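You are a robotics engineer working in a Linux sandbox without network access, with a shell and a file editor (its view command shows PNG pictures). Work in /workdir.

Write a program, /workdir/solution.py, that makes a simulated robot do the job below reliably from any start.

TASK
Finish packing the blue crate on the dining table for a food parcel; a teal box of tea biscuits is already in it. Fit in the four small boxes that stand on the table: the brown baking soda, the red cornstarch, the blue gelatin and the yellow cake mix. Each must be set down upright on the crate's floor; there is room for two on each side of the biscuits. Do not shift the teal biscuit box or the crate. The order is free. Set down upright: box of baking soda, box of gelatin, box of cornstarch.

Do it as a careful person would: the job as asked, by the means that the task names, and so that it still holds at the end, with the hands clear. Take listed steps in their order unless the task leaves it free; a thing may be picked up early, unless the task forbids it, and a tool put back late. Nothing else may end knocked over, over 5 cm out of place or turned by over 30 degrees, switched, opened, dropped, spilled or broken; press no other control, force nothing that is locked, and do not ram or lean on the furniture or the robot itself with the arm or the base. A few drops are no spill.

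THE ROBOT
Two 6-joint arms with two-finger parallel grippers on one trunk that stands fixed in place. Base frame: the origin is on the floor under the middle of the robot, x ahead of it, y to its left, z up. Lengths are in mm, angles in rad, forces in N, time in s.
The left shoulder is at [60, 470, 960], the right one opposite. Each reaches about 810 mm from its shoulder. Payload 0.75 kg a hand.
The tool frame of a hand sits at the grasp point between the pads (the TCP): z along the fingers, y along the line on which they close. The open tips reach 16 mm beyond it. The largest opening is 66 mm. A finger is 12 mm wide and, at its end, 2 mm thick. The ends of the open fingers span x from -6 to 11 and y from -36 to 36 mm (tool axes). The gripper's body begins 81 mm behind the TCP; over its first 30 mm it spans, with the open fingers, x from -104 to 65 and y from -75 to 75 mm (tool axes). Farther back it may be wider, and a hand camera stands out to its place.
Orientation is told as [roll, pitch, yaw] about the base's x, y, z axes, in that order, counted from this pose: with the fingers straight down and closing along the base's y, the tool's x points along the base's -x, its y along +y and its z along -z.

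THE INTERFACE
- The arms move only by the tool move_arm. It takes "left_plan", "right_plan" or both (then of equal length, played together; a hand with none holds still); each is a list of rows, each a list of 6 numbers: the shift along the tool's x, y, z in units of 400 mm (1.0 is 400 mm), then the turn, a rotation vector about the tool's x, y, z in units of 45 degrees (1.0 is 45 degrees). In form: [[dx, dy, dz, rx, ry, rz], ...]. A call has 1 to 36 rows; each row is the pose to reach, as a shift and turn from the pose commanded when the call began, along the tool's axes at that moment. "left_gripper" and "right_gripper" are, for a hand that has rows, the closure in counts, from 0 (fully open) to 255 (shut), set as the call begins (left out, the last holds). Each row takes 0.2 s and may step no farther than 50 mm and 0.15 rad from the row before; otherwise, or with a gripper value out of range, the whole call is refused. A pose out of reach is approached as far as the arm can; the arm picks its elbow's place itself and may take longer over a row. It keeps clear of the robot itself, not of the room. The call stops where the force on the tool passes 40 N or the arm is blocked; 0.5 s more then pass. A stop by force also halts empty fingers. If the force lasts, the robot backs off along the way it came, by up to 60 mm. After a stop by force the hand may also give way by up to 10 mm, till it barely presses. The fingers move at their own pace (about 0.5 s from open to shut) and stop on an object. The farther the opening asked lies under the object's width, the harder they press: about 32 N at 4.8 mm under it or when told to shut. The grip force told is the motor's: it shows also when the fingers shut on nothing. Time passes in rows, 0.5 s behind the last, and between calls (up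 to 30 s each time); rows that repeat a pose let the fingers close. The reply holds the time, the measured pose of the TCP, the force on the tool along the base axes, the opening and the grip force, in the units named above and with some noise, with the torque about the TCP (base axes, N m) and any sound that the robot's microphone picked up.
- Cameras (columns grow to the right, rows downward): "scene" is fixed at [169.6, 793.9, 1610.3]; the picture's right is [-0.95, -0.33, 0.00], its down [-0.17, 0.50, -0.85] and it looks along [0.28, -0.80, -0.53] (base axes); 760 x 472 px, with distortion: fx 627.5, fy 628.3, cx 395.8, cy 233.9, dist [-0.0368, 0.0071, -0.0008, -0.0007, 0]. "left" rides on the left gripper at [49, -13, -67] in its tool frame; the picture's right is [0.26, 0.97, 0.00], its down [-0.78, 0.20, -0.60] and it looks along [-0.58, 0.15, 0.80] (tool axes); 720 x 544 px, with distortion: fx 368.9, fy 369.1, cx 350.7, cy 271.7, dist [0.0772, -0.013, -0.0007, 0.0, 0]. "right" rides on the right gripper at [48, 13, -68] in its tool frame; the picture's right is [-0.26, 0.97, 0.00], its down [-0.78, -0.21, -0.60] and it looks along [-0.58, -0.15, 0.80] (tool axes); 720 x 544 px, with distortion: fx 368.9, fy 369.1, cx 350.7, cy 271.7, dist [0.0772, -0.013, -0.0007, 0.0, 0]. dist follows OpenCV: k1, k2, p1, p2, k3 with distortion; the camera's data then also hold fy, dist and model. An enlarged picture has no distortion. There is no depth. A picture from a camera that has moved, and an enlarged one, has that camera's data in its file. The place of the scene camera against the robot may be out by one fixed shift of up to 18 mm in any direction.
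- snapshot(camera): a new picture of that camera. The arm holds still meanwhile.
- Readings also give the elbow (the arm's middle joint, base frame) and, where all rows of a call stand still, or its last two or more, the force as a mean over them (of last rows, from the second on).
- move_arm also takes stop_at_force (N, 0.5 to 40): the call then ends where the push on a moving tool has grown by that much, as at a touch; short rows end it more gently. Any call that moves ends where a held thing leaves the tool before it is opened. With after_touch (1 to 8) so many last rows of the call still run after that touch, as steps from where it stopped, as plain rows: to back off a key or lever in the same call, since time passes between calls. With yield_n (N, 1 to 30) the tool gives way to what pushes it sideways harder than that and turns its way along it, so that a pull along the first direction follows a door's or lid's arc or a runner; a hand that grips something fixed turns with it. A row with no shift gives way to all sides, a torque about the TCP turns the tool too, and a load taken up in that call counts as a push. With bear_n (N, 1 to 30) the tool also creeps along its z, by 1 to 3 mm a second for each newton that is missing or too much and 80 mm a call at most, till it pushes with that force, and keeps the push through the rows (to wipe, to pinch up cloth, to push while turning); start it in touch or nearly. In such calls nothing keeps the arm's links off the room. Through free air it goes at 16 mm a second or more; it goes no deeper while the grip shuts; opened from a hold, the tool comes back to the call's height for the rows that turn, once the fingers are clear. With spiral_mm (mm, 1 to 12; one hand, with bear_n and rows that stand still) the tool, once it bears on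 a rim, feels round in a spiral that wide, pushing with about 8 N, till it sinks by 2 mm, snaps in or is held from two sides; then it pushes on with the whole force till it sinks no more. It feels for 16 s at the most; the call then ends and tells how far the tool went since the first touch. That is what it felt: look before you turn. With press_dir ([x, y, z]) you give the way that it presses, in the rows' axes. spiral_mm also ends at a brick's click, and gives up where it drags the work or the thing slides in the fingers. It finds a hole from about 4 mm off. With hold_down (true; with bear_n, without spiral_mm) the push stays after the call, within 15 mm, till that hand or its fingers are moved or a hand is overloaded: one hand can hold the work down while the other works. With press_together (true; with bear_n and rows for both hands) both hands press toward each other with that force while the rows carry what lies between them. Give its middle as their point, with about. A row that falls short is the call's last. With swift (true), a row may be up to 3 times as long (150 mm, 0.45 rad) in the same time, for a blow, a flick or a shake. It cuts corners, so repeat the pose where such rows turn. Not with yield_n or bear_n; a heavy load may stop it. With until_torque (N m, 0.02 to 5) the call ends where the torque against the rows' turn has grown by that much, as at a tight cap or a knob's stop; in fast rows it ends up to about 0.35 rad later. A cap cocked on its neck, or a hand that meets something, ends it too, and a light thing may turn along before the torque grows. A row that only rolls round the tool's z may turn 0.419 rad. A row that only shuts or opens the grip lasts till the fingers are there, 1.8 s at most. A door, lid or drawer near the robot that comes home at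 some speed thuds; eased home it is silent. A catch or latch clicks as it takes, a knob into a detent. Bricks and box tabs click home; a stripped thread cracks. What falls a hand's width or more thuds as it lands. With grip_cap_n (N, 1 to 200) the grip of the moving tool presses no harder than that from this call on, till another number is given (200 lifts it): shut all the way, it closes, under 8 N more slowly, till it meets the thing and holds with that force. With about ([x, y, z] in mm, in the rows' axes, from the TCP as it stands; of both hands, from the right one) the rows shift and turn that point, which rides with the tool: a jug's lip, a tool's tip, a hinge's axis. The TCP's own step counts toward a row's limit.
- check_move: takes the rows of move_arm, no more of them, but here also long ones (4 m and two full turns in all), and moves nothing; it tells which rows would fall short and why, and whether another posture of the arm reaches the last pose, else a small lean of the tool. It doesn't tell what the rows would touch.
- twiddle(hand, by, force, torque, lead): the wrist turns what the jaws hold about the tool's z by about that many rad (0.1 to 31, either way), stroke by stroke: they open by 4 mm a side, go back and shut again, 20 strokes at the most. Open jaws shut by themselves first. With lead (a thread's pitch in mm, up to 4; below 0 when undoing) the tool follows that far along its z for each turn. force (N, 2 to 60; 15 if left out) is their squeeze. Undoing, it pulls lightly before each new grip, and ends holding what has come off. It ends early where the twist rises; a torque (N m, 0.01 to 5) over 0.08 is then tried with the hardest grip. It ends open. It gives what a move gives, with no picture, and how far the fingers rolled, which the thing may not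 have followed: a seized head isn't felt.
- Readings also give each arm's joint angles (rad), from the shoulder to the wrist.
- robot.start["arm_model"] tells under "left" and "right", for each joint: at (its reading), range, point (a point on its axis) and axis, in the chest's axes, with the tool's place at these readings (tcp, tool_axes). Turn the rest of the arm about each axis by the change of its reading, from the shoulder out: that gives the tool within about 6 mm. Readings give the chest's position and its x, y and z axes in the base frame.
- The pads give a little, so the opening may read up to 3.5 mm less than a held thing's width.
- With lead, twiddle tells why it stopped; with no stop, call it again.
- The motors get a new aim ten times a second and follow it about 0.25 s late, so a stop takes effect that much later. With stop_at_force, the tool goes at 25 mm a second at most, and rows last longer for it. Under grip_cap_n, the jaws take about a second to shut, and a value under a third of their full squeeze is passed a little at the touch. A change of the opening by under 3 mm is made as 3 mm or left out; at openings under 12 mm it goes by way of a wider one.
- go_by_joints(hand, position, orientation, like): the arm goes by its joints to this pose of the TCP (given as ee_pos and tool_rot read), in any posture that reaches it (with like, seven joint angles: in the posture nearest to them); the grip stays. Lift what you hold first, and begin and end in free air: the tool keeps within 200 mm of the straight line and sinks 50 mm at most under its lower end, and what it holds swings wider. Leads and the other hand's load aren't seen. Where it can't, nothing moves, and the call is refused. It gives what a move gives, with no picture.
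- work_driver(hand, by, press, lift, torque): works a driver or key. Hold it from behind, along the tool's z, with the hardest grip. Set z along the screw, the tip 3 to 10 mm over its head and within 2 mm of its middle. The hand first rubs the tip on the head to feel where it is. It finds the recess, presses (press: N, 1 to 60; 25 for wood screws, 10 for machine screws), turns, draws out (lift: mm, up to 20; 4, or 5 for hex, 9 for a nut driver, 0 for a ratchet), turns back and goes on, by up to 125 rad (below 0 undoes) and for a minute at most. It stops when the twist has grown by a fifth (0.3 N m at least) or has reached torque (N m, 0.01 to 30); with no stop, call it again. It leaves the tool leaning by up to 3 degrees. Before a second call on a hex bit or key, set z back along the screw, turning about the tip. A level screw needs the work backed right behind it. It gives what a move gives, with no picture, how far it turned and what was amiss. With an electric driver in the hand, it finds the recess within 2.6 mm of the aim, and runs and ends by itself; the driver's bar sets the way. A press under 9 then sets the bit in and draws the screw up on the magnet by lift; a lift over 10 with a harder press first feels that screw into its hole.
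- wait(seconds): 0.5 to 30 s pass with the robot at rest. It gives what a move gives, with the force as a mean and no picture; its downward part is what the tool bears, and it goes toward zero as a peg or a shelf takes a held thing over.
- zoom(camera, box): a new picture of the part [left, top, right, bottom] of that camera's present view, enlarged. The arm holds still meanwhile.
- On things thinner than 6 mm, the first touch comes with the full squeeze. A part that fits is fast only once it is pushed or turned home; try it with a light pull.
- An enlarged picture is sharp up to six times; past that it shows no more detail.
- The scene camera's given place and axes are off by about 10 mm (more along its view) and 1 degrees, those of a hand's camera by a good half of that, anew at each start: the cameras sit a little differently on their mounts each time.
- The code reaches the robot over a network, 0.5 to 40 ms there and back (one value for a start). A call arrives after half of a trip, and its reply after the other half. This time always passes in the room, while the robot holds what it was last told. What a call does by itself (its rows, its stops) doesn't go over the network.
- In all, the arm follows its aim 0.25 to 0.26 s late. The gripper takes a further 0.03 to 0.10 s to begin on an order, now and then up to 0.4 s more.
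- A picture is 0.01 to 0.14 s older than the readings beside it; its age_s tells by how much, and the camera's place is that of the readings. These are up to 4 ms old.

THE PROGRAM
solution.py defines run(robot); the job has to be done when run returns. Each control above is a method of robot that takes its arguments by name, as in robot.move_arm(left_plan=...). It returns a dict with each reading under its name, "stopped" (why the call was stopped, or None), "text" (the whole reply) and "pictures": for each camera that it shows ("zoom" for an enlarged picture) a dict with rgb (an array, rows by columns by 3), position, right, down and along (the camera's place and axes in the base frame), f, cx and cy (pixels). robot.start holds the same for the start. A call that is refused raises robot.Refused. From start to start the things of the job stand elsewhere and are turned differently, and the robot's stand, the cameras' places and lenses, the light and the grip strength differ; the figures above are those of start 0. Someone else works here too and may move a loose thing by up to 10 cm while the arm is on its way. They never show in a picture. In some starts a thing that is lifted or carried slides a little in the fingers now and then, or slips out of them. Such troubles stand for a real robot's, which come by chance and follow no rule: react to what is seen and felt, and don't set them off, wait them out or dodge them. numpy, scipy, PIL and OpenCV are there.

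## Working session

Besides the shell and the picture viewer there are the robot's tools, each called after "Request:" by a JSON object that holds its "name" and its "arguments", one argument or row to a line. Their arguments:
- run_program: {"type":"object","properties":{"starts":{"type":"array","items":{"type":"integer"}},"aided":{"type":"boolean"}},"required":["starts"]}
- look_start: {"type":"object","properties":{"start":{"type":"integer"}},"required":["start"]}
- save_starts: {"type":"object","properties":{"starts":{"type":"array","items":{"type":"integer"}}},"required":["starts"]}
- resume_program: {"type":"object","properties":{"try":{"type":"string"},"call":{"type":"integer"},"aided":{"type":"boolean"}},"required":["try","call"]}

Start 0 reads:
time_s: 0.0
left_ee_pos: [284.9, 54.7, 1050.2]
left_tool_rot: [0.011, 0.007, -0.002]
left_wrist_force: [-0.3, 0.6, 0.0]
left_wrist_torque: [-0.04, -0.05, 0.02]
left_width: 66.0
left_grasp_force: 0.1
left_joint angles: [1.075, 0.424, 0.0, 1.009, 0.002, 1.723, 1.072]
left_elbow: [145.0, 313.9, 1209.1]
right_ee_pos: [276.7, -757.9, 1105.3]
right_tool_rot: [0.011, 0.007, -0.002]
right_wrist_force: [-0.1, 0.7, 0.5]
right_wrist_torque: [-0.02, 0.0, -0.01]
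right_width: 66.0
right_grasp_force: 0.1
right_joint angles: [-0.925, 0.023, 0.0, 1.393, 0.0, 1.74, -0.925]
right_elbow: [100.0, -523.1, 1258.9]
chest position: [-0.2, 0.1, 959.8]
chest axes: [[1.0, 0.0, 0.0], [0.0, 1.0, 0.0], [0.0, 0.0, 1.0]]
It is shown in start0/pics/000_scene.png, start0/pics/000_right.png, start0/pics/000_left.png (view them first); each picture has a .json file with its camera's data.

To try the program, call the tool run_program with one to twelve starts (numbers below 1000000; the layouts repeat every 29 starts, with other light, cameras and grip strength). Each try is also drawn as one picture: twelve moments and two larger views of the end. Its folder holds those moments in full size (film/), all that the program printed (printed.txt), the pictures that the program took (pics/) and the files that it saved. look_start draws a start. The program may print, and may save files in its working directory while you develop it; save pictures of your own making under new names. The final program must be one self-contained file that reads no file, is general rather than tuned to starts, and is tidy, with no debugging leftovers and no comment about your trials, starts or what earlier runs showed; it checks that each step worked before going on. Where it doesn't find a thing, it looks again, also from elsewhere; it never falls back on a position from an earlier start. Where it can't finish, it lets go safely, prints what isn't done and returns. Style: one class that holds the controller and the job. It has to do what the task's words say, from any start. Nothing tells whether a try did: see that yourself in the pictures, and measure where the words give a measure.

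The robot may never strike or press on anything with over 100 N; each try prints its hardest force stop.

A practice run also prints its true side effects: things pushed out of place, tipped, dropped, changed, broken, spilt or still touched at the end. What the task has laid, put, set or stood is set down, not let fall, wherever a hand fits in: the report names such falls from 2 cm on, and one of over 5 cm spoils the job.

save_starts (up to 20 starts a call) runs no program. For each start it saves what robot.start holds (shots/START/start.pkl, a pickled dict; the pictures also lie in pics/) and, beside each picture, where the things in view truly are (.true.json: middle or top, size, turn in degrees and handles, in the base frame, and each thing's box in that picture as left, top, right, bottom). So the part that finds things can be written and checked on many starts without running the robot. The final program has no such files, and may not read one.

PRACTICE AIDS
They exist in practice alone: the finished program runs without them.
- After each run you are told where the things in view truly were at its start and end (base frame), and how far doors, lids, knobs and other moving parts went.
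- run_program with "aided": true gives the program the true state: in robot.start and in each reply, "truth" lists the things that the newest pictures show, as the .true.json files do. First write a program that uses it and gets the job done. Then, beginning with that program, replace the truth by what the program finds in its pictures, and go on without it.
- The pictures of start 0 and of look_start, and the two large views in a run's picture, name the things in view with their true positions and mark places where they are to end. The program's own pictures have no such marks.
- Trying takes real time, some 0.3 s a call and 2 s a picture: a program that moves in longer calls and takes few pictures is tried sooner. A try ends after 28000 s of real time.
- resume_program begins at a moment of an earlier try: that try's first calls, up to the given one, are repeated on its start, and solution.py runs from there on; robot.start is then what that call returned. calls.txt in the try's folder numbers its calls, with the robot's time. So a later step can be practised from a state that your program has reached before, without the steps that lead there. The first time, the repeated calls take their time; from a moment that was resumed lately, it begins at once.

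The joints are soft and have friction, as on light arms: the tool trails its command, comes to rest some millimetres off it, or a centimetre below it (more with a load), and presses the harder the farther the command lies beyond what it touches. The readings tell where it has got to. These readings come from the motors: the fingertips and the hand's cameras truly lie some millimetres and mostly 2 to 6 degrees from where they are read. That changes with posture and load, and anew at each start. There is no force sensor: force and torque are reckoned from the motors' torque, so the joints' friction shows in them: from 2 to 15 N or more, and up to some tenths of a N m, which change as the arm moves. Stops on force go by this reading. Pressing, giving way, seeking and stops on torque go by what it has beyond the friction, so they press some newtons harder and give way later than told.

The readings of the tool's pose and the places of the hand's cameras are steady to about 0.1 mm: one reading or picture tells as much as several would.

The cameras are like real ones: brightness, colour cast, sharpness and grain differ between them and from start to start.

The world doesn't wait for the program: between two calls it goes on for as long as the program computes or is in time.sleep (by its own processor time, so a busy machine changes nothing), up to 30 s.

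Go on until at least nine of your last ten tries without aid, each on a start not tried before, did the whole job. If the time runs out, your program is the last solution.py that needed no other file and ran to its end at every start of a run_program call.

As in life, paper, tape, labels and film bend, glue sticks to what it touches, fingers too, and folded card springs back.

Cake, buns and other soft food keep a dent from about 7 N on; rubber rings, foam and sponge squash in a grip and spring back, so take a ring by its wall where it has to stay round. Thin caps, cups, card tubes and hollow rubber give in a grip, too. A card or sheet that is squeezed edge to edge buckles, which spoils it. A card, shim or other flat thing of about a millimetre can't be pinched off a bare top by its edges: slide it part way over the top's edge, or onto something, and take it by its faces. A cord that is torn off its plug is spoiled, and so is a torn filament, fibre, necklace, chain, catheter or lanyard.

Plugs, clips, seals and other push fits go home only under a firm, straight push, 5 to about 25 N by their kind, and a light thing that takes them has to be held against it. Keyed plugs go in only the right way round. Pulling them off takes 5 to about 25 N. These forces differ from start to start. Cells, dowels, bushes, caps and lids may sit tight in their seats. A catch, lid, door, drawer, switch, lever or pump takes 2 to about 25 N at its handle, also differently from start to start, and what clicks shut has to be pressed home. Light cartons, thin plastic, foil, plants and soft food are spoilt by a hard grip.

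```bash
cd /workdir; ls -laR . | head -50; cat start0/pics/*.json; nproc; free -g; python3 -c "import cv2, numpy, scipy; print(cv2.__version__, numpy.__version__, scipy.__version__)"; python3 --version
```

```text
.:
total 16
drwxr-xr-x  4 agent agent 4096 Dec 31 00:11 .
drwxr-xr-x 22 root  root  4096 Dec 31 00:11 ..
drwxr-xr-x  2 agent agent 4096 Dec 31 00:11 pics
drwxr-xr-x  3 agent agent 4096 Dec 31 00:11 start0

./pics:
total 8
drwxr-xr-x 2 agent agent 4096 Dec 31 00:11 .
drwxr-xr-x 4 agent agent 4096 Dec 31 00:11 ..

./start0:
total 12
drwxr-xr-x 3 agent agent 4096 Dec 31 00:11 .
drwxr-xr-x 4 agent agent 4096 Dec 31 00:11 ..
drwxr-xr-x 2 agent agent 4096 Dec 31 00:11 pics

./start0/pics:
total 1704
drwxr-xr-x 2 agent agent   4096 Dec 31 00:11 .
drwxr-xr-x 3 agent agent   4096 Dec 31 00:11 ..
-rw-r--r-- 1 agent agent    270 Jan  1  1970 000_left.json
-rw-r--r-- 1 agent agent 635051 Jan  1  1970 000_left.png
-rw-r--r-- 1 agent agent    272 Jan  1  1970 000_right.json
-rw-r--r-- 1 agent agent 523570 Jan  1  1970 000_right.png
-rw-r--r-- 1 agent agent    276 Jan  1  1970 000_scene.json
-rw-r--r-- 1 agent agent 559680 Jan  1  1970 000_scene.png
{"position": [236.6, 41.1, 1118.1], "right": [-0.2538, 0.9672, 0.0109], "down": [0.7792, 0.1978, 0.5947], "along": [0.5731, 0.1594, -0.8038], "f": 368.9, "cx": 350.7, "cy": 271.7, "fy": 369.1, "dist": [0.0772, -0.013, -0.0007, 0.0, 0], "model": "radial", "age_s": 0.026}{"position": [229.6, -745.6, 1173.7], "right": [0.2578, 0.9662, 0.0076], "down": [0.7787, -0.2123, 0.5903], "along": [0.572, -0.1462, -0.8071], "f": 368.9, "cx": 350.7, "cy": 271.7, "fy": 369.1, "dist": [0.0772, -0.013, -0.0007, 0.0, 0], "model": "radial", "age_s": 0.027}{"position": [169.6, 793.9, 1610.3], "right": [-0.9454, -0.3259, 0.0], "down": [-0.173, 0.5017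, -0.8476], "along": [0.2762, -0.8013, -0.5307], "f": 627.5, "cx": 395.8, "cy": 233.9, "fy": 628.3, "dist": [-0.0368, 0.0071, -0.0008, -0.0007, 0], "model": "radial", "age_s": 0.032}2
               total        used        free      shared  buff/cache   available
Mem:               3           0           3           0           0           3
Swap:              0           0           0
4.12.0 2.3.5 1.16.1
Python 3.13.15
```

View /workdir/start0/pics/000_scene.png

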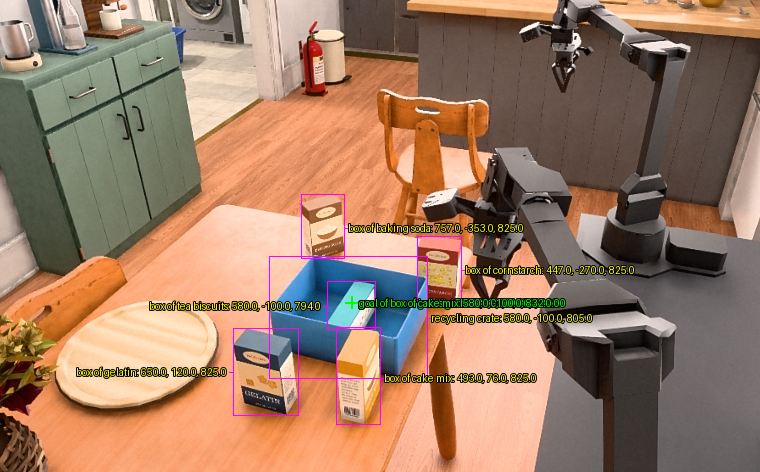

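View /workdir/start0/pics/000_left.png

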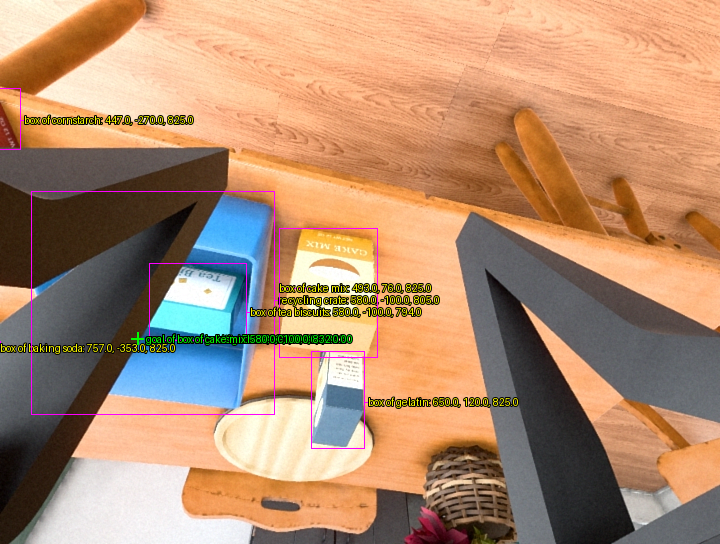

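View /workdir/start0/pics/000_right.png

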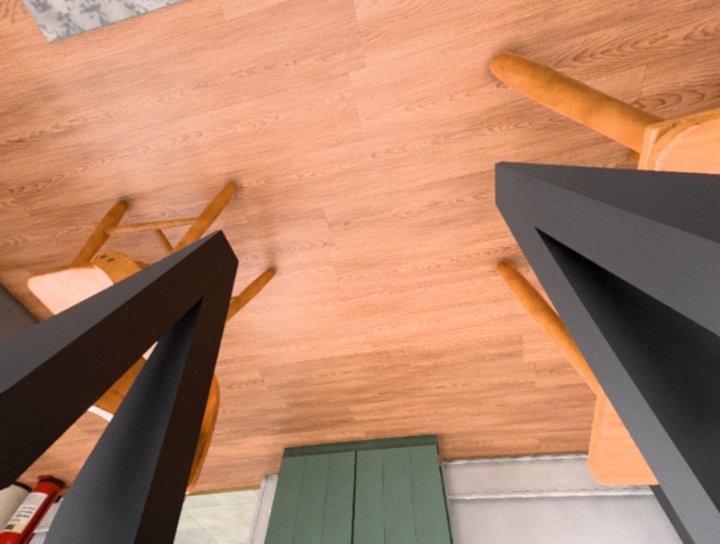

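Request:
{"name": "save_starts", "arguments": {
  "starts": [0,1,2,3,4,5,6,7,8,9,10,11,12,13,14,15,16,17,18,19]
}}

```text
shots/0: start.pkl, pics/000_scene.true.json, pics/000_right.true.json, pics/000_left.true.json
shots/1: start.pkl, pics/000_scene.true.json, pics/000_right.true.json, pics/000_left.true.json
shots/2: start.pkl, pics/000_scene.true.json, pics/000_right.true.json, pics/000_left.true.json
shots/3: start.pkl, pics/000_scene.true.json, pics/000_right.true.json, pics/000_left.true.json
shots/4: start.pkl, pics/000_scene.true.json, pics/000_right.true.json, pics/000_left.true.json
shots/5: start.pkl, pics/000_scene.true.json, pics/000_right.true.json, pics/000_left.true.json
shots/6: start.pkl, pics/000_scene.true.json, pics/000_right.true.json, pics/000_left.true.json
shots/7: start.pkl, pics/000_scene.true.json, pics/000_right.true.json, pics/000_left.true.json
shots/8: start.pkl, pics/000_scene.true.json, pics/000_right.true.json, pics/000_left.true.json
shots/9: start.pkl, pics/000_scene.true.json, pics/000_right.true.json, pics/000_left.true.json
shots/10: start.pkl, pics/000_scene.true.json, pics/000_right.true.json, pics/000_left.true.json
shots/11: start.pkl, pics/000_scene.true.json, pics/000_right.true.json, pics/000_left.true.json
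shots/12: start.pkl, pics/000_scene.true.json, pics/000_right.true.json, pics/000_left.true.json
shots/13: start.pkl, pics/000_scene.true.json, pics/000_right.true.json, pics/000_left.true.json
shots/14: start.pkl, pics/000_scene.true.json, pics/000_right.true.json, pics/000_left.true.json
shots/15: start.pkl, pics/000_scene.true.json, pics/000_right.true.json, pics/000_left.true.json
shots/16: start.pkl, pics/000_scene.true.json, pics/000_right.true.json, pics/000_left.true.json
shots/17: start.pkl, pics/000_scene.true.json, pics/000_right.true.json, pics/000_left.true.json
shots/18: start.pkl, pics/000_scene.true.json, pics/000_right.true.json, pics/000_left.true.json
shots/19: start.pkl, pics/000_scene.true.json, pics/000_right.true.json, pics/000_left.true.json
```

Request:
{"name": "save_starts", "arguments": {
  "starts": [20,21,22,23,24,25,26,27,28,29,30,31,32,33,34,35,36,37,38,39]
}}

```text
shots/20: start.pkl, pics/000_scene.true.json, pics/000_right.true.json, pics/000_left.true.json
shots/21: start.pkl, pics/000_scene.true.json, pics/000_right.true.json, pics/000_left.true.json
shots/22: start.pkl, pics/000_scene.true.json, pics/000_right.true.json, pics/000_left.true.json
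shots/23: start.pkl, pics/000_scene.true.json, pics/000_right.true.json, pics/000_left.true.json
shots/24: start.pkl, pics/000_scene.true.json, pics/000_right.true.json, pics/000_left.true.json
shots/25: start.pkl, pics/000_scene.true.json, pics/000_right.true.json, pics/000_left.true.json
shots/26: start.pkl, pics/000_scene.true.json, pics/000_right.true.json, pics/000_left.true.json
shots/27: start.pkl, pics/000_scene.true.json, pics/000_right.true.json, pics/000_left.true.json
shots/28: start.pkl, pics/000_scene.true.json, pics/000_right.true.json, pics/000_left.true.json
shots/29: start.pkl, pics/000_scene.true.json, pics/000_right.true.json, pics/000_left.true.json
shots/30: start.pkl, pics/000_scene.true.json, pics/000_right.true.json, pics/000_left.true.json
shots/31: start.pkl, pics/000_scene.true.json, pics/000_right.true.json, pics/000_left.true.json
shots/32: start.pkl, pics/000_scene.true.json, pics/000_right.true.json, pics/000_left.true.json
shots/33: start.pkl, pics/000_scene.true.json, pics/000_right.true.json, pics/000_left.true.json
shots/34: start.pkl, pics/000_scene.true.json, pics/000_right.true.json, pics/000_left.true.json
shots/35: start.pkl, pics/000_scene.true.json, pics/000_right.true.json, pics/000_left.true.json
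shots/36: start.pkl, pics/000_scene.true.json, pics/000_right.true.json, pics/000_left.true.json
shots/37: start.pkl, pics/000_scene.true.json, pics/000_right.true.json, pics/000_left.true.json
shots/38: start.pkl, pics/000_scene.true.json, pics/000_right.true.json, pics/000_left.true.json
shots/39: start.pkl, pics/000_scene.true.json, pics/000_right.true.json, pics/000_left.true.json
```

```bash
cd /workdir; ls -R shots/0; cat shots/0/pics/000_scene.true.json; echo; python3 -c "
import pickle
d=pickle.load(open('shots/0/start.pkl','rb'))
for k,v in d.items():
    if k=='pictures':
        for c,p in v.items():
            print(c,{a:(b if a!='rgb' else b.shape) for a,b in p.items()})
    else: print(k,':',v)
"
```

```text
shots/0:
pics
start.pkl

shots/0/pics:
000_left.json
000_left.png
000_left.true.json
000_right.json
000_right.png
000_right.true.json
000_scene.json
000_scene.png
000_scene.true.json
{"time_s": 0.0, "things": [{"name": "box of baking soda", "centre": [757.0, -353.0, 825.0], "size": [85.0, 45.0, 140.0], "yaw": -129.0, "tilt": 0, "foot_top_z": [755.0, 895.0], "box": [301, 194, 344, 258]}, {"name": "recycling crate", "centre": [580.0, -100.0, 805.0], "size": [260.0, 200.0, 100.0], "yaw": 0.0, "tilt": 0, "foot_top_z": [755.0, 855.0], "box": [269, 256, 427, 378]}, {"name": "box of gelatin", "centre": [650.0, 120.0, 825.0], "size": [85.0, 45.0, 140.0], "yaw": 0.0, "tilt": 0, "foot_top_z": [755.0, 895.0], "box": [233, 328, 298, 415]}, {"name": "box of cornstarch", "centre": [447.0, -270.0, 825.0], "size": [85.0, 45.0, 140.0], "yaw": -174.0, "tilt": 0, "foot_top_z": [755.0, 895.0], "box": [417, 236, 461, 305]}, {"name": "box of cake mix", "centre": [493.0, 76.0, 825.0], "size": [85.0, 45.0, 140.0], "yaw": -87.0, "tilt": 0, "foot_top_z": [755.0, 895.0], "box":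 [336, 327, 380, 424]}, {"name": "box of tea biscuits", "centre": [580.0, -100.0, 794.0], "size": [150.0, 45.0, 70.0], "yaw": 90.0, "tilt": 0, "foot_top_z": [759.0, 829.0], "box": [327, 281, 375, 329]}]}
stopped : None
text : time_s: 0.0
left_ee_pos: [284.9, 54.7, 1050.2]
left_tool_rot: [0.011, 0.007, -0.002]
left_wrist_force: [-0.3, 0.6, 0.0]
left_wrist_torque: [-0.04, -0.05, 0.02]
left_width: 66.0
left_grasp_force: 0.1
left_joint angles: [1.075, 0.424, 0.0, 1.009, 0.002, 1.723, 1.072]
left_elbow: [145.0, 313.9, 1209.1]
right_ee_pos: [276.7, -757.9, 1105.3]
right_tool_rot: [0.011, 0.007, -0.002]
right_wrist_force: [-0.1, 0.7, 0.5]
right_wrist_torque: [-0.02, 0.0, -0.01]
right_width: 66.0
right_grasp_force: 0.1
right_joint angles: [-0.925, 0.023, 0.0, 1.393, 0.0, 1.74, -0.925]
right_elbow: [100.0, -523.1, 1258.9]
chest position: [-0.2, 0.1, 959.8]
chest axes: [[1.0, 0.0, 0.0], [0.0, 1.0, 0.0], [0.0, 0.0, 1.0]]
time_s : 0.0
left_ee_pos : [284.9, 54.7, 1050.2]
left_tool_rot : [0.011, 0.007, -0.002]
left_wrist_force : [-0.3, 0.6, 0.0]
left_wrist_torque : [-0.04, -0.05, 0.02]
left_width : 66.0
left_grasp_force : 0.1
left_joint angles : [1.075, 0.424, 0.0, 1.009, 0.002, 1.723, 1.072]
left_elbow : [145.0, 313.9, 1209.1]
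right_ee_pos : [276.7, -757.9, 1105.3]
right_tool_rot : [0.011, 0.007, -0.002]
right_wrist_force : [-0.1, 0.7, 0.5]
right_wrist_torque : [-0.02, 0.0, -0.01]
right_width : 66.0
right_grasp_force : 0.1
right_joint angles : [-0.925, 0.023, 0.0, 1.393, 0.0, 1.74, -0.925]
right_elbow : [100.0, -523.1, 1258.9]
chest position : [-0.2, 0.1, 959.8]
chest axes : [[1.0, 0.0, 0.0], [0.0, 1.0, 0.0], [0.0, 0.0, 1.0]]
scene {'position': array([ 169.6,  793.9, 1610.3]), 'right': array([-0.9454, -0.3259,  0.    ]), 'down': array([-0.173 ,  0.5017, -0.8476]), 'along': array([ 0.2762, -0.8013, -0.5307]), 'f': 627.5, 'cx': 395.8, 'cy': 233.9, 'fy': 628.3, 'dist': array([-0.0368,  0.0071, -0.0008, -0.0007,  0.    ]), 'model': 'radial', 'age_s': 0.032, 'rgb': (472, 760, 3)}
right {'position': array([ 229.6, -745.6, 1173.7]), 'right': array([0.2578, 0.9662, 0.0076]), 'down': array([ 0.7787, -0.2123,  0.5903]), 'along': array([ 0.572 , -0.1462, -0.8071]), 'f': 368.9, 'cx': 350.7, 'cy': 271.7, 'fy': 369.1, 'dist': array([ 0.0772, -0.013 , -0.0007,  0.    ,  0.    ]), 'model': 'radial', 'age_s': 0.027, 'rgb': (544, 720, 3)}
left {'position': array([ 236.6,   41.1, 1118.1]), 'right': array([-0.2538,  0.9672,  0.0109]), 'down': array([0.7792, 0.1978, 0.5947]), 'along': array([ 0.5731,  0.1594, -0.8038]), 'f': 368.9, 'cx': 350.7, 'cy': 271.7, 'fy': 369.1, 'dist': array([ 0.0772, -0.013 , -0.0007,  0.    ,  0.    ]), 'model': 'radial', 'age_s': 0.026, 'rgb': (544, 720, 3)}
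arm_model : {'left': {'at': [1.07425, 0.42429, 0.0, 1.0088, 0.00122, 1.72194, 1.07181], 'range': [[-3.05433, 3.05433], [-1.81514, 1.22173], [0.0, 0.0], [0.03491, 3.10669], [-3.05433, 3.05433], [-1.8326, 2.19911], [-3.05433, 3.05433]], 'point': [[60.0, 470.0, -48.0], [60.0, 470.0, 0.0], [60.0, 470.0, 0.0], [144.7, 313.7, 248.9], [239.1, 139.5, 276.3], [286.2, 52.4, 290.0], [285.5, 53.6, 185.3]], 'axis': [[0.0, 0.0, -1.0], [0.8793, 0.4764, 0.0], [0.0, 0.0, 0.0], [0.8793, 0.4764, 0.0], [-0.4719, 0.8709, -0.1372], [0.8793, 0.4762, -0.0011], [0.0074, -0.0113, 0.9999]], 'slides': [False, False, False, False, False, False, False], 'tcp': [284.8, 54.7, 90.3], 'tool_axes': [[-1.0, 0.0019, 0.0067], [0.002, 0.9999, 0.0113], [-0.0066, 0.0113, -0.9999]]}, 'right': {'at': [-0.92555, 0.02304, 0.0, 1.3919, 0.00035, 1.73992, -0.9252], 'range': [[-3.05433, 3.05433], [-1.81514, 1.22173], [0.0, 0.0], [0.03491, 3.10669], [-3.05433, 3.05433], [-1.8326, 2.19911], [-3.05433, 3.05433]], 'point': [[60.0, -470.0, -48.1], [60.0, -470.0, 0.0], [60.0, -470.0, 0.0], [100.0, -523.1, 298.5], [218.8, -680.9, 329.6], [278.2, -759.9, 345.1], [277.4, -758.7, 240.4]], 'axis': [[0.0, 0.0, 1.0], [0.7989, 0.6014, 0.0], [0.0, 0.0, 0.0], [0.7989, 0.6014, 0.0], [0.5941, -0.7893, 0.1551], [0.7989, 0.6014, 0.0003], [-0.0079, 0.0109, -0.9999]], 'slides': [False, False, False, False, False, False, False], 'tcp': [276.7, -757.7, 145.4], 'tool_axes': [[-1.0, 0.0011, 0.0071], [0.0011, 0.9999, 0.0109], [-0.0071, 0.0109, -0.9999]]}}
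```

```bash
cd /workdir; python3 -c "
import pickle,json
for s in range(40):
    d=pickle.load(open(f'shots/{s}/start.pkl','rb'))
    T={}
    for c in ['scene','left','right']:
        for t in json.load(open(f'shots/{s}/pics/000_{c}.true.json'))['things']:
            T.setdefault(t['name'],t)
    print(s,'L',d['left_ee_pos'],'R',d['right_ee_pos'],'cam',d['pictures']['scene']['position'],d['chest position'])
    for n in sorted(T):
        t=T[n]; print('    ',n,t['centre'],t['size'],t['yaw'],t['foot_top_z'])
" > layouts.txt; head -150 layouts.txt
```

```text
0 L [284.9, 54.7, 1050.2] R [276.7, -757.9, 1105.3] cam [ 169.6  793.9 1610.3] [-0.2, 0.1, 959.8]
     box of baking soda [757.0, -353.0, 825.0] [85.0, 45.0, 140.0] -129.0 [755.0, 895.0]
     box of cake mix [493.0, 76.0, 825.0] [85.0, 45.0, 140.0] -87.0 [755.0, 895.0]
     box of cornstarch [447.0, -270.0, 825.0] [85.0, 45.0, 140.0] -174.0 [755.0, 895.0]
     box of gelatin [650.0, 120.0, 825.0] [85.0, 45.0, 140.0] 0.0 [755.0, 895.0]
     box of tea biscuits [580.0, -100.0, 794.0] [150.0, 45.0, 70.0] 90.0 [759.0, 829.0]
     recycling crate [580.0, -100.0, 805.0] [260.0, 200.0, 100.0] 0.0 [755.0, 855.0]
1 L [282.4, 68.1, 1050.0] R [283.1, -758.0, 1060.3] cam [ 490.5 -979.5 1631.3] [-0.1, -0.0, 960.1]
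     box of baking soda [660.0, -422.0, 825.0] [85.0, 45.0, 140.0] -172.0 [755.0, 895.0]
     box of cake mix [483.0, 165.0, 825.0] [85.0, 45.0, 140.0] -167.0 [755.0, 895.0]
     box of cornstarch [472.0, -318.0, 825.0] [85.0, 45.0, 140.0] -90.0 [755.0, 895.0]
     box of gelatin [593.0, 213.0, 825.0] [85.0, 45.0, 140.0] -174.0 [755.0, 895.0]
     box of tea biscuits [580.0, -100.0, 794.0] [150.0, 45.0, 70.0] 90.0 [759.0, 829.0]
     recycling crate [580.0, -100.0, 805.0] [260.0, 200.0, 100.0] 0.0 [755.0, 855.0]
2 L [289.8, 21.9, 1072.3] R [280.7, -310.3, 1147.7] cam [  376.  -1064.9  1629.5] [0.2, 0.0, 960.1]
     box of baking soda [452.0, -390.0, 825.0] [85.0, 45.0, 140.0] 90.0 [755.0, 895.0]
     box of cake mix [400.0, 70.0, 825.0] [85.0, 45.0, 140.0] 0.0 [755.0, 895.0]
     box of cornstarch [349.0, -413.0, 825.0] [85.0, 45.0, 140.0] 14.0 [755.0, 895.0]
     box of gelatin [534.0, 96.0, 825.0] [85.0, 45.0, 140.0] 164.0 [755.0, 895.0]
     box of tea biscuits [480.0, -150.0, 794.0] [150.0, 45.0, 70.0] 90.0 [759.0, 829.0]
     recycling crate [480.0, -150.0, 805.0] [260.0, 200.0, 100.0] 0.0 [755.0, 855.0]
3 L [280.1, 75.1, 1050.3] R [294.9, -197.2, 1141.5] cam [1629.9  -84.5 1206.6] [0.2, -0.1, 959.9]
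     box of baking soda [556.0, -340.0, 825.0] [85.0, 45.0, 140.0] -180.0 [755.0, 895.0]
     box of cake mix [503.0, 67.0, 825.0] [85.0, 45.0, 140.0] 86.0 [755.0, 895.0]
     box of cornstarch [460.0, -424.0, 825.0] [85.0, 45.0, 140.0] -86.0 [755.0, 895.0]
     box of gelatin [635.0, 216.0, 825.0] [85.0, 45.0, 140.0] -76.0 [755.0, 895.0]
     box of tea biscuits [530.0, -100.0, 794.0] [150.0, 45.0, 70.0] 90.0 [759.0, 829.0]
     recycling crate [530.0, -100.0, 805.0] [260.0, 200.0, 100.0] 0.0 [755.0, 855.0]
4 L [278.9, 80.1, 1050.5] R [313.9, -730.6, 1039.9] cam [ 243.5  940.6 1516.5] [0.0, 0.0, 960.1]
     box of baking soda [720.0, -262.0, 825.0] [85.0, 45.0, 140.0] 6.0 [755.0, 895.0]
     box of cake mix [476.0, 176.0, 825.0] [85.0, 45.0, 140.0] 13.0 [755.0, 895.0]
     box of cornstarch [424.0, -268.0, 825.0] [85.0, 45.0, 140.0] 179.0 [755.0, 895.0]
     box of gelatin [619.0, 215.0, 825.0] [85.0, 45.0, 140.0] -82.0 [755.0, 895.0]
     box of tea biscuits [530.0, 0.0, 794.0] [150.0, 45.0, 70.0] 90.0 [759.0, 829.0]
     recycling crate [530.0, 0.0, 805.0] [260.0, 200.0, 100.0] 0.0 [755.0, 855.0]
5 L [281.9, 69.6, 1079.4] R [399.1, -288.5, 1051.5] cam [  243.  -1404.   1817.8] [0.1, -0.0, 960.1]
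     box of baking soda [582.0, -362.0, 825.0] [85.0, 45.0, 140.0] -18.0 [755.0, 895.0]
     box of cake mix [429.0, 112.0, 825.0] [85.0, 45.0, 140.0] 0.0 [755.0, 895.0]
     box of cornstarch [458.0, -343.0, 825.0] [85.0, 45.0, 140.0] 50.0 [755.0, 895.0]
     box of gelatin [600.0, 70.0, 825.0] [85.0, 45.0, 140.0] 0.0 [755.0, 895.0]
     box of tea biscuits [530.0, -150.0, 794.0] [150.0, 45.0, 70.0] 90.0 [759.0, 829.0]
     recycling crate [530.0, -150.0, 805.0] [260.0, 200.0, 100.0] 0.0 [755.0, 855.0]
6 L [285.5, 51.6, 1049.8] R [331.4, -254.8, 1102.8] cam [  402.1 -1462.3  1797.5] [-0.1, 0.1, 959.9]
     box of baking soda [600.0, -370.0, 825.0] [85.0, 45.0, 140.0] 0.0 [755.0, 895.0]
     box of cake mix [402.0, 56.0, 825.0] [85.0, 45.0, 140.0] -178.0 [755.0, 895.0]
     box of cornstarch [485.0, -361.0, 825.0] [85.0, 45.0, 140.0] -78.0 [755.0, 895.0]
     box of gelatin [654.0, 154.0, 825.0] [85.0, 45.0, 140.0] 128.0 [755.0, 895.0]
     box of tea biscuits [530.0, -150.0, 794.0] [150.0, 45.0, 70.0] 90.0 [759.0, 829.0]
     recycling crate [530.0, -150.0, 805.0] [260.0, 200.0, 100.0] 0.0 [755.0, 855.0]
7 L [283.4, 62.3, 1050.0] R [321.6, -267.3, 1124.7] cam [ 710.1  573.5 1269.2] [-0.0, -0.1, 960.0]
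     box of baking soda [674.0, -316.0, 825.0] [85.0, 45.0, 140.0] -85.0 [755.0, 895.0]
     box of cake mix [416.0, 78.0, 825.0] [85.0, 45.0, 140.0] -40.0 [755.0, 895.0]
     box of cornstarch [442.0, -350.0, 825.0] [85.0, 45.0, 140.0] 0.0 [755.0, 895.0]
     box of gelatin [581.0, 32.0, 825.0] [85.0, 45.0, 140.0] 99.0 [755.0, 895.0]
     box of tea biscuits [530.0, -150.0, 794.0] [150.0, 45.0, 70.0] 90.0 [759.0, 829.0]
     recycling crate [530.0, -150.0, 805.0] [260.0, 200.0, 100.0] 0.0 [755.0, 855.0]
8 L [280.5, 74.5, 1050.7] R [422.4, -337.0, 1051.6] cam [1168.4 -303.  1165. ] [0.1, -0.0, 959.9]
     box of baking soda [579.0, -375.0, 825.0] [85.0, 45.0, 140.0] 129.0 [755.0, 895.0]
     box of cake mix [459.0, 169.0, 825.0] [85.0, 45.0, 140.0] 84.0 [755.0, 895.0]
     box of cornstarch [406.0, -386.0, 825.0] [85.0, 45.0, 140.0] 93.0 [755.0, 895.0]
     box of gelatin [600.0, 120.0, 825.0] [85.0, 45.0, 140.0] 0.0 [755.0, 895.0]
     box of tea biscuits [530.0, -100.0, 794.0] [150.0, 45.0, 70.0] 90.0 [759.0, 829.0]
     recycling crate [530.0, -100.0, 805.0] [260.0, 200.0, 100.0] 0.0 [755.0, 855.0]
9 L [289.7, 23.1, 1049.6] R [325.7, -303.0, 1153.2] cam [ 439.   907.7 1563.9] [-0.2, -0.1, 959.9]
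     box of baking soda [681.0, -362.0, 825.0] [85.0, 45.0, 140.0] -161.0 [755.0, 895.0]
     box of cake mix [427.0, 113.0, 825.0] [85.0, 45.0, 140.0] 133.0 [755.0, 895.0]
     box of cornstarch [424.0, -381.0, 825.0] [85.0, 45.0, 140.0] -2.0 [755.0, 895.0]
     box of gelatin [600.0, 70.0, 825.0] [85.0, 45.0, 140.0] 0.0 [755.0, 895.0]
     box of tea biscuits [530.0, -150.0, 794.0] [150.0, 45.0, 70.0] 90.0 [759.0, 829.0]
     recycling crate [530.0, -150.0, 805.0] [260.0, 200.0, 100.0] 0.0 [755.0, 855.0]
10 L [263.6, 122.4, 1114.1] R [313.2, -731.1, 1038.8] cam [  501.  -1308.7  1722.1] [-0.1, -0.1, 960.1]
     box of baking soda [650.0, -270.0, 825.0] [85.0, 45.0, 140.0] 0.0 [755.0, 895.0]
     box of cake mix [561.0, 262.0, 825.0] [85.0, 45.0, 140.0] 143.0 [755.0, 895.0]
     box of cornstarch [500.0, -270.0, 825.0] [85.0, 45.0, 140.0] 0.0 [755.0, 895.0]
     box of gelatin [686.0, 168.0, 825.0] [85.0, 45.0, 140.0] -53.0 [755.0, 895.0]
     recycling crate [580.0, -50.0, 805.0] [260.0, 200.0, 100.0] 0.0 [755.0, 855.0]
11 L [280.0, 75.9, 1050.6] R [311.9, -732.0, 1038.9] cam [ 627.9  600.8 1499.9] [0.0, -0.1, 960.0]
     box of baking soda [719.0, -209.0, 825.0] [85.0, 45.0, 140.0] 178.0 [755.0, 895.0]
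     box of cake mix [517.0, 246.0, 825.0] [85.0, 45.0, 140.0] 50.0 [755.0, 895.0]
     box of cornstarch [500.0, -270.0, 825.0] [85.0, 45.0, 140.0] 0.0 [755.0, 895.0]
     box of gelatin [637.0, 113.0, 825.0] [85.0, 45.0, 140.0] -100.0 [755.0, 895.0]
     box of tea biscuits [580.0, -50.0, 794.0] [150.0, 45.0, 70.0] 90.0 [759.0, 829.0]
     recycling crate [580.0, -50.0, 805.0] [260.0, 200.0, 100.0] 0.0 [755.0, 855.0]
12 L [279.3, 78.4, 1083.0] R [277.7, -756.2, 1090.5] cam [  897.1 -1624.3  1943.8] [0.0, 0.1, 959.9]
     box of baking soda [695.0, -345.0, 825.0] [85.0, 45.0, 140.0] -161.0 [755.0, 895.0]
     box of cake mix [450.0, 120.0, 825.0] [85.0, 45.0, 140.0] 0.0 [755.0, 895.0]
     box of cornstarch [398.0, -262.0, 825.0] [85.0, 45.0, 140.0] 106.0 [755.0, 895.0]
     box of gelatin [600.0, 120.0, 825.0] [85.0, 45.0, 140.0] 0.0 [755.0, 895.0]
     box of tea biscuits [530.0, -100.0, 794.0] [150.0, 45.0, 70.0] 90.0 [759.0, 829.0]
     recycling crate [530.0, -100.0, 805.0] [260.0, 200.0, 100.0] 0.0 [755.0, 855.0]
13 L [329.9, 129.4, 1050.3] R [333.5, -709.8, 1039.5] cam [-253.2  450.1 1158. ] [-0.0, -0.1, 959.9]
     box of baking soda [586.0, -280.0, 825.0] [85.0, 45.0, 140.0] 1.0 [755.0, 895.0]
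     box of cake mix [497.0, 232.0, 825.0] [85.0, 45.0, 140.0] 87.0 [755.0, 895.0]
     box of cornstarch [436.0, -148.0, 825.0] [85.0, 45.0, 140.0] 82.0 [755.0, 895.0]
     box of gelatin [693.0, 226.0, 825.0] [85.0, 45.0, 140.0] -77.0 [755.0, 895.0]
     box of tea biscuits [580.0, 50.0, 794.0] [150.0, 45.0, 70.0] 90.0 [759.0, 829.0]
     recycling crate [580.0, 50.0, 805.0] [260.0, 200.0, 100.0] 0.0 [755.0, 855.0]
14 L [336.3, 111.0, 1050.6] R [230.5, -677.4, 1138.6] cam [ 368.5  815.6 1769.7] [-0.1, -0.2, 960.1]
     box of baking soda [698.0, -317.0, 825.0] [85.0, 45.0, 140.0] 0.0 [755.0, 895.0]
     box of cake mix [534.0, 121.0, 825.0] [85.0, 45.0, 140.0] -99.0 [755.0, 895.0]
     box of cornstarch [523.0, -299.0, 825.0] [85.0, 45.0, 140.0] -175.0 [755.0, 895.0]
     box of gelatin [685.0, 189.0, 825.0] [85.0, 45.0, 140.0] -173.0 [755.0, 895.0]
     box of tea biscuits [580.0, -100.0, 794.0] [150.0, 45.0, 70.0] 90.0 [759.0, 829.0]
     recycling crate [580.0, -100.0, 805.0] [260.0, 200.0, 100.0] 0.0 [755.0, 855.0]
15 L [279.1, 80.7, 1051.0] R [340.6, -243.6, 1082.7] cam [ 509.   791.  1749.3] [0.1, 0.0, 960.0]
     box of baking soda [696.0, -257.0, 825.0] [85.0, 45.0, 140.0] -162.0 [755.0, 895.0]
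     box of cake mix [501.0, 181.0, 825.0] [85.0, 45.0, 140.0] -87.0 [755.0, 895.0]
     box of cornstarch [481.0, -359.0, 825.0] [85.0, 45.0, 140.0] -168.0 [755.0, 895.0]
     box of gelatin [600.0, 120.0, 825.0] [85.0, 45.0, 140.0] 0.0 [755.0, 895.0]
     box of tea biscuits [530.0, -100.0, 794.0] [150.0, 45.0, 70.0] 90.0 [759.0, 829.0]
     recycling crate [530.0, -100.0, 805.0] [260.0, 200.0, 100.0] 0.0 [755.0, 855.0]
16 L [289.7, 13.5, 1049.3] R [356.8, -359.0, 1095.9] cam [ 241.3 1117.3 1802.8] [0.0, 0.1, 959.9]
     box of baking soda [600.0, -370.0, 825.0] [85.0, 45.0, 140.0] 0.0 [755.0, 895.0]
     box of cake mix [531.0, 0.0, 825.0] [85.0, 45.0, 140.0] 4.0 [755.0, 895.0]
     box of cornstarch [459.0, -419.0, 825.0] [85.0, 45.0, 140.0] 98.0 [755.0, 895.0]
     box of gelatin [558.0, 90.0, 825.0] [85.0, 45.0, 140.0] 130.0 [755.0, 895.0]
     box of tea biscuits [530.0, -150.0, 794.0] [150.0, 45.0, 70.0] 90.0 [759.0, 829.0]
     recycling crate [530.0, -150.0, 805.0] [260.0, 200.0, 100.0] 0.0 [755.0, 855.0]
17 L [284.7, 54.2, 1073.5] R [198.0, -700.6, 1136.4] cam [  449.2 -1150.2  1325.2] [-0.1, -0.1, 960.1]
     box of baking soda [685.0, -327.0, 825.0] [85.0, 45.0, 140.0] 174.0 [755.0, 895.0]
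     box of cake mix [402.0, 75.0, 825.0] [85.0, 45.0, 140.0] 92.0 [755.0, 895.0]
     box of cornstarch [468.0, -362.0, 825.0] [85.0, 45.0, 140.0] 14.0 [755.0, 895.0]
     box of gelatin [503.0, 12.0, 825.0] [85.0, 45.0, 140.0] 171.0 [755.0, 895.0]
     box of tea biscuits [530.0, -150.0, 794.0] [150.0, 45.0, 70.0] 90.0 [759.0, 829.0]
     recycling crate [530.0, -150.0, 805.0] [260.0, 200.0, 100.0] 0.0 [755.0, 855.0]
18 L [335.1, 113.5, 1051.1] R [285.7, -755.6, 1038.4] cam [  727.7 -1371.   1681. ] [-0.1, -0.1, 960.1]
     box of baking soda [732.0, -309.0, 825.0] [85.0, 45.0, 140.0] -87.0 [755.0, 895.0]
     box of cake mix [500.0, 120.0, 825.0] [85.0, 45.0, 140.0] 0.0 [755.0, 895.0]
     box of cornstarch [543.0, -421.0, 825.0] [85.0, 45.0, 140.0] 141.0 [755.0, 895.0]
     box of gelatin [589.0, 252.0, 825.0] [85.0, 45.0, 140.0] -171.0 [755.0, 895.0]
     box of tea biscuits [580.0, -100.0, 794.0] [150.0, 45.0, 70.0] 90.0 [759.0, 829.0]
     recycling crate [580.0, -100.0, 805.0] [260.0, 200.0, 100.0] 0.0 [755.0, 855.0]
19 L [314.6, 163.2, 1051.3] R [336.8, -707.7, 1068.9] cam [1447.2 -840.6 1654.3] [-0.0, 0.0, 960.0]
     box of baking soda [650.0, -170.0, 825.0] [85.0, 45.0, 140.0] 0.0 [755.0, 895.0]
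     box of cake mix [556.0, 257.0, 825.0] [85.0, 45.0, 140.0] 90.0 [755.0, 895.0]
     box of cornstarch [549.0, -228.0, 825.0] [85.0, 45.0, 140.0] 53.0 [755.0, 895.0]
     box of gelatin [679.0, 208.0, 825.0] [85.0, 45.0, 140.0] 40.0 [755.0, 895.0]
     box of tea biscuits [580.0, 50.0, 794.0] [150.0, 45.0, 70.0] 90.0 [759.0, 829.0]
     recycling crate [580.0, 50.0, 805.0] [260.0, 200.0, 100.0] 0.0 [755.0, 855.0]
20 L [285.7, 52.3, 1081.9] R [335.1, -250.9, 1087.7] cam [ 627.7 1205.7 1721. ] [0.1, -0.1, 960.1]
     box of baking soda [600.0, -370.0, 825.0] [85.0, 45.0, 140.0] 0.0 [755.0, 895.0]
     box of cake mix [514.0, 50.0, 825.0] [85.0, 45.0, 140.0] 175.0 [755.0, 895.0]
     box of cornstarch [428.0, -404.0, 825.0] [85.0, 45.0, 140.0] 85.0 [755.0, 895.0]
     box of gelatin [566.0, 128.0, 825.0] [85.0, 45.0, 140.0] -18.0 [755.0, 895.0]
     box of tea biscuits [530.0, -150.0, 794.0] [150.0, 45.0, 70.0] 90.0 [759.0, 829.0]
     recycling crate [530.0, -150.0, 805.0] [260.0, 200.0, 100.0] 0.0 [755.0, 855.0]
21 L [284.8, 55.9, 1086.6] R [295.0, -750.7, 1095.6] cam [  840.4 -1585.5  1981. ] [-0.1, 0.1, 959.9]
     box of baking soda [599.0, -276.0, 825.0] [85.0, 45.0, 140.0] 3.0 [755.0, 895.0]
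     box of cake mix [476.0, 129.0, 825.0] [85.0, 45.0, 140.0] 180.0 [755.0, 895.0]
     box of cornstarch [476.0, -305.0, 825.0] [85.0, 45.0, 140.0] 45.0 [755.0, 895.0]
```

```bash
cd /workdir; python3 -c "
import cv2,numpy as np
for k in range(4):
    ims=[cv2.imread(f'shots/{s}/pics/000_scene.png') for s in range(k*9,k*9+9)]
    ims=[cv2.resize(i,(640,398),interpolation=cv2.INTER_AREA) for i in ims]
    for j,i in enumerate(ims): cv2.putText(i,str(k*9+j),(5,25),0,0.9,(0,255,0),2)
    cv2.imwrite(f'pics/m{k}.png',np.vstack([np.hstack(ims[r*3:r*3+3]) for r in range(3)]))
"
```

```text
(no output)
```

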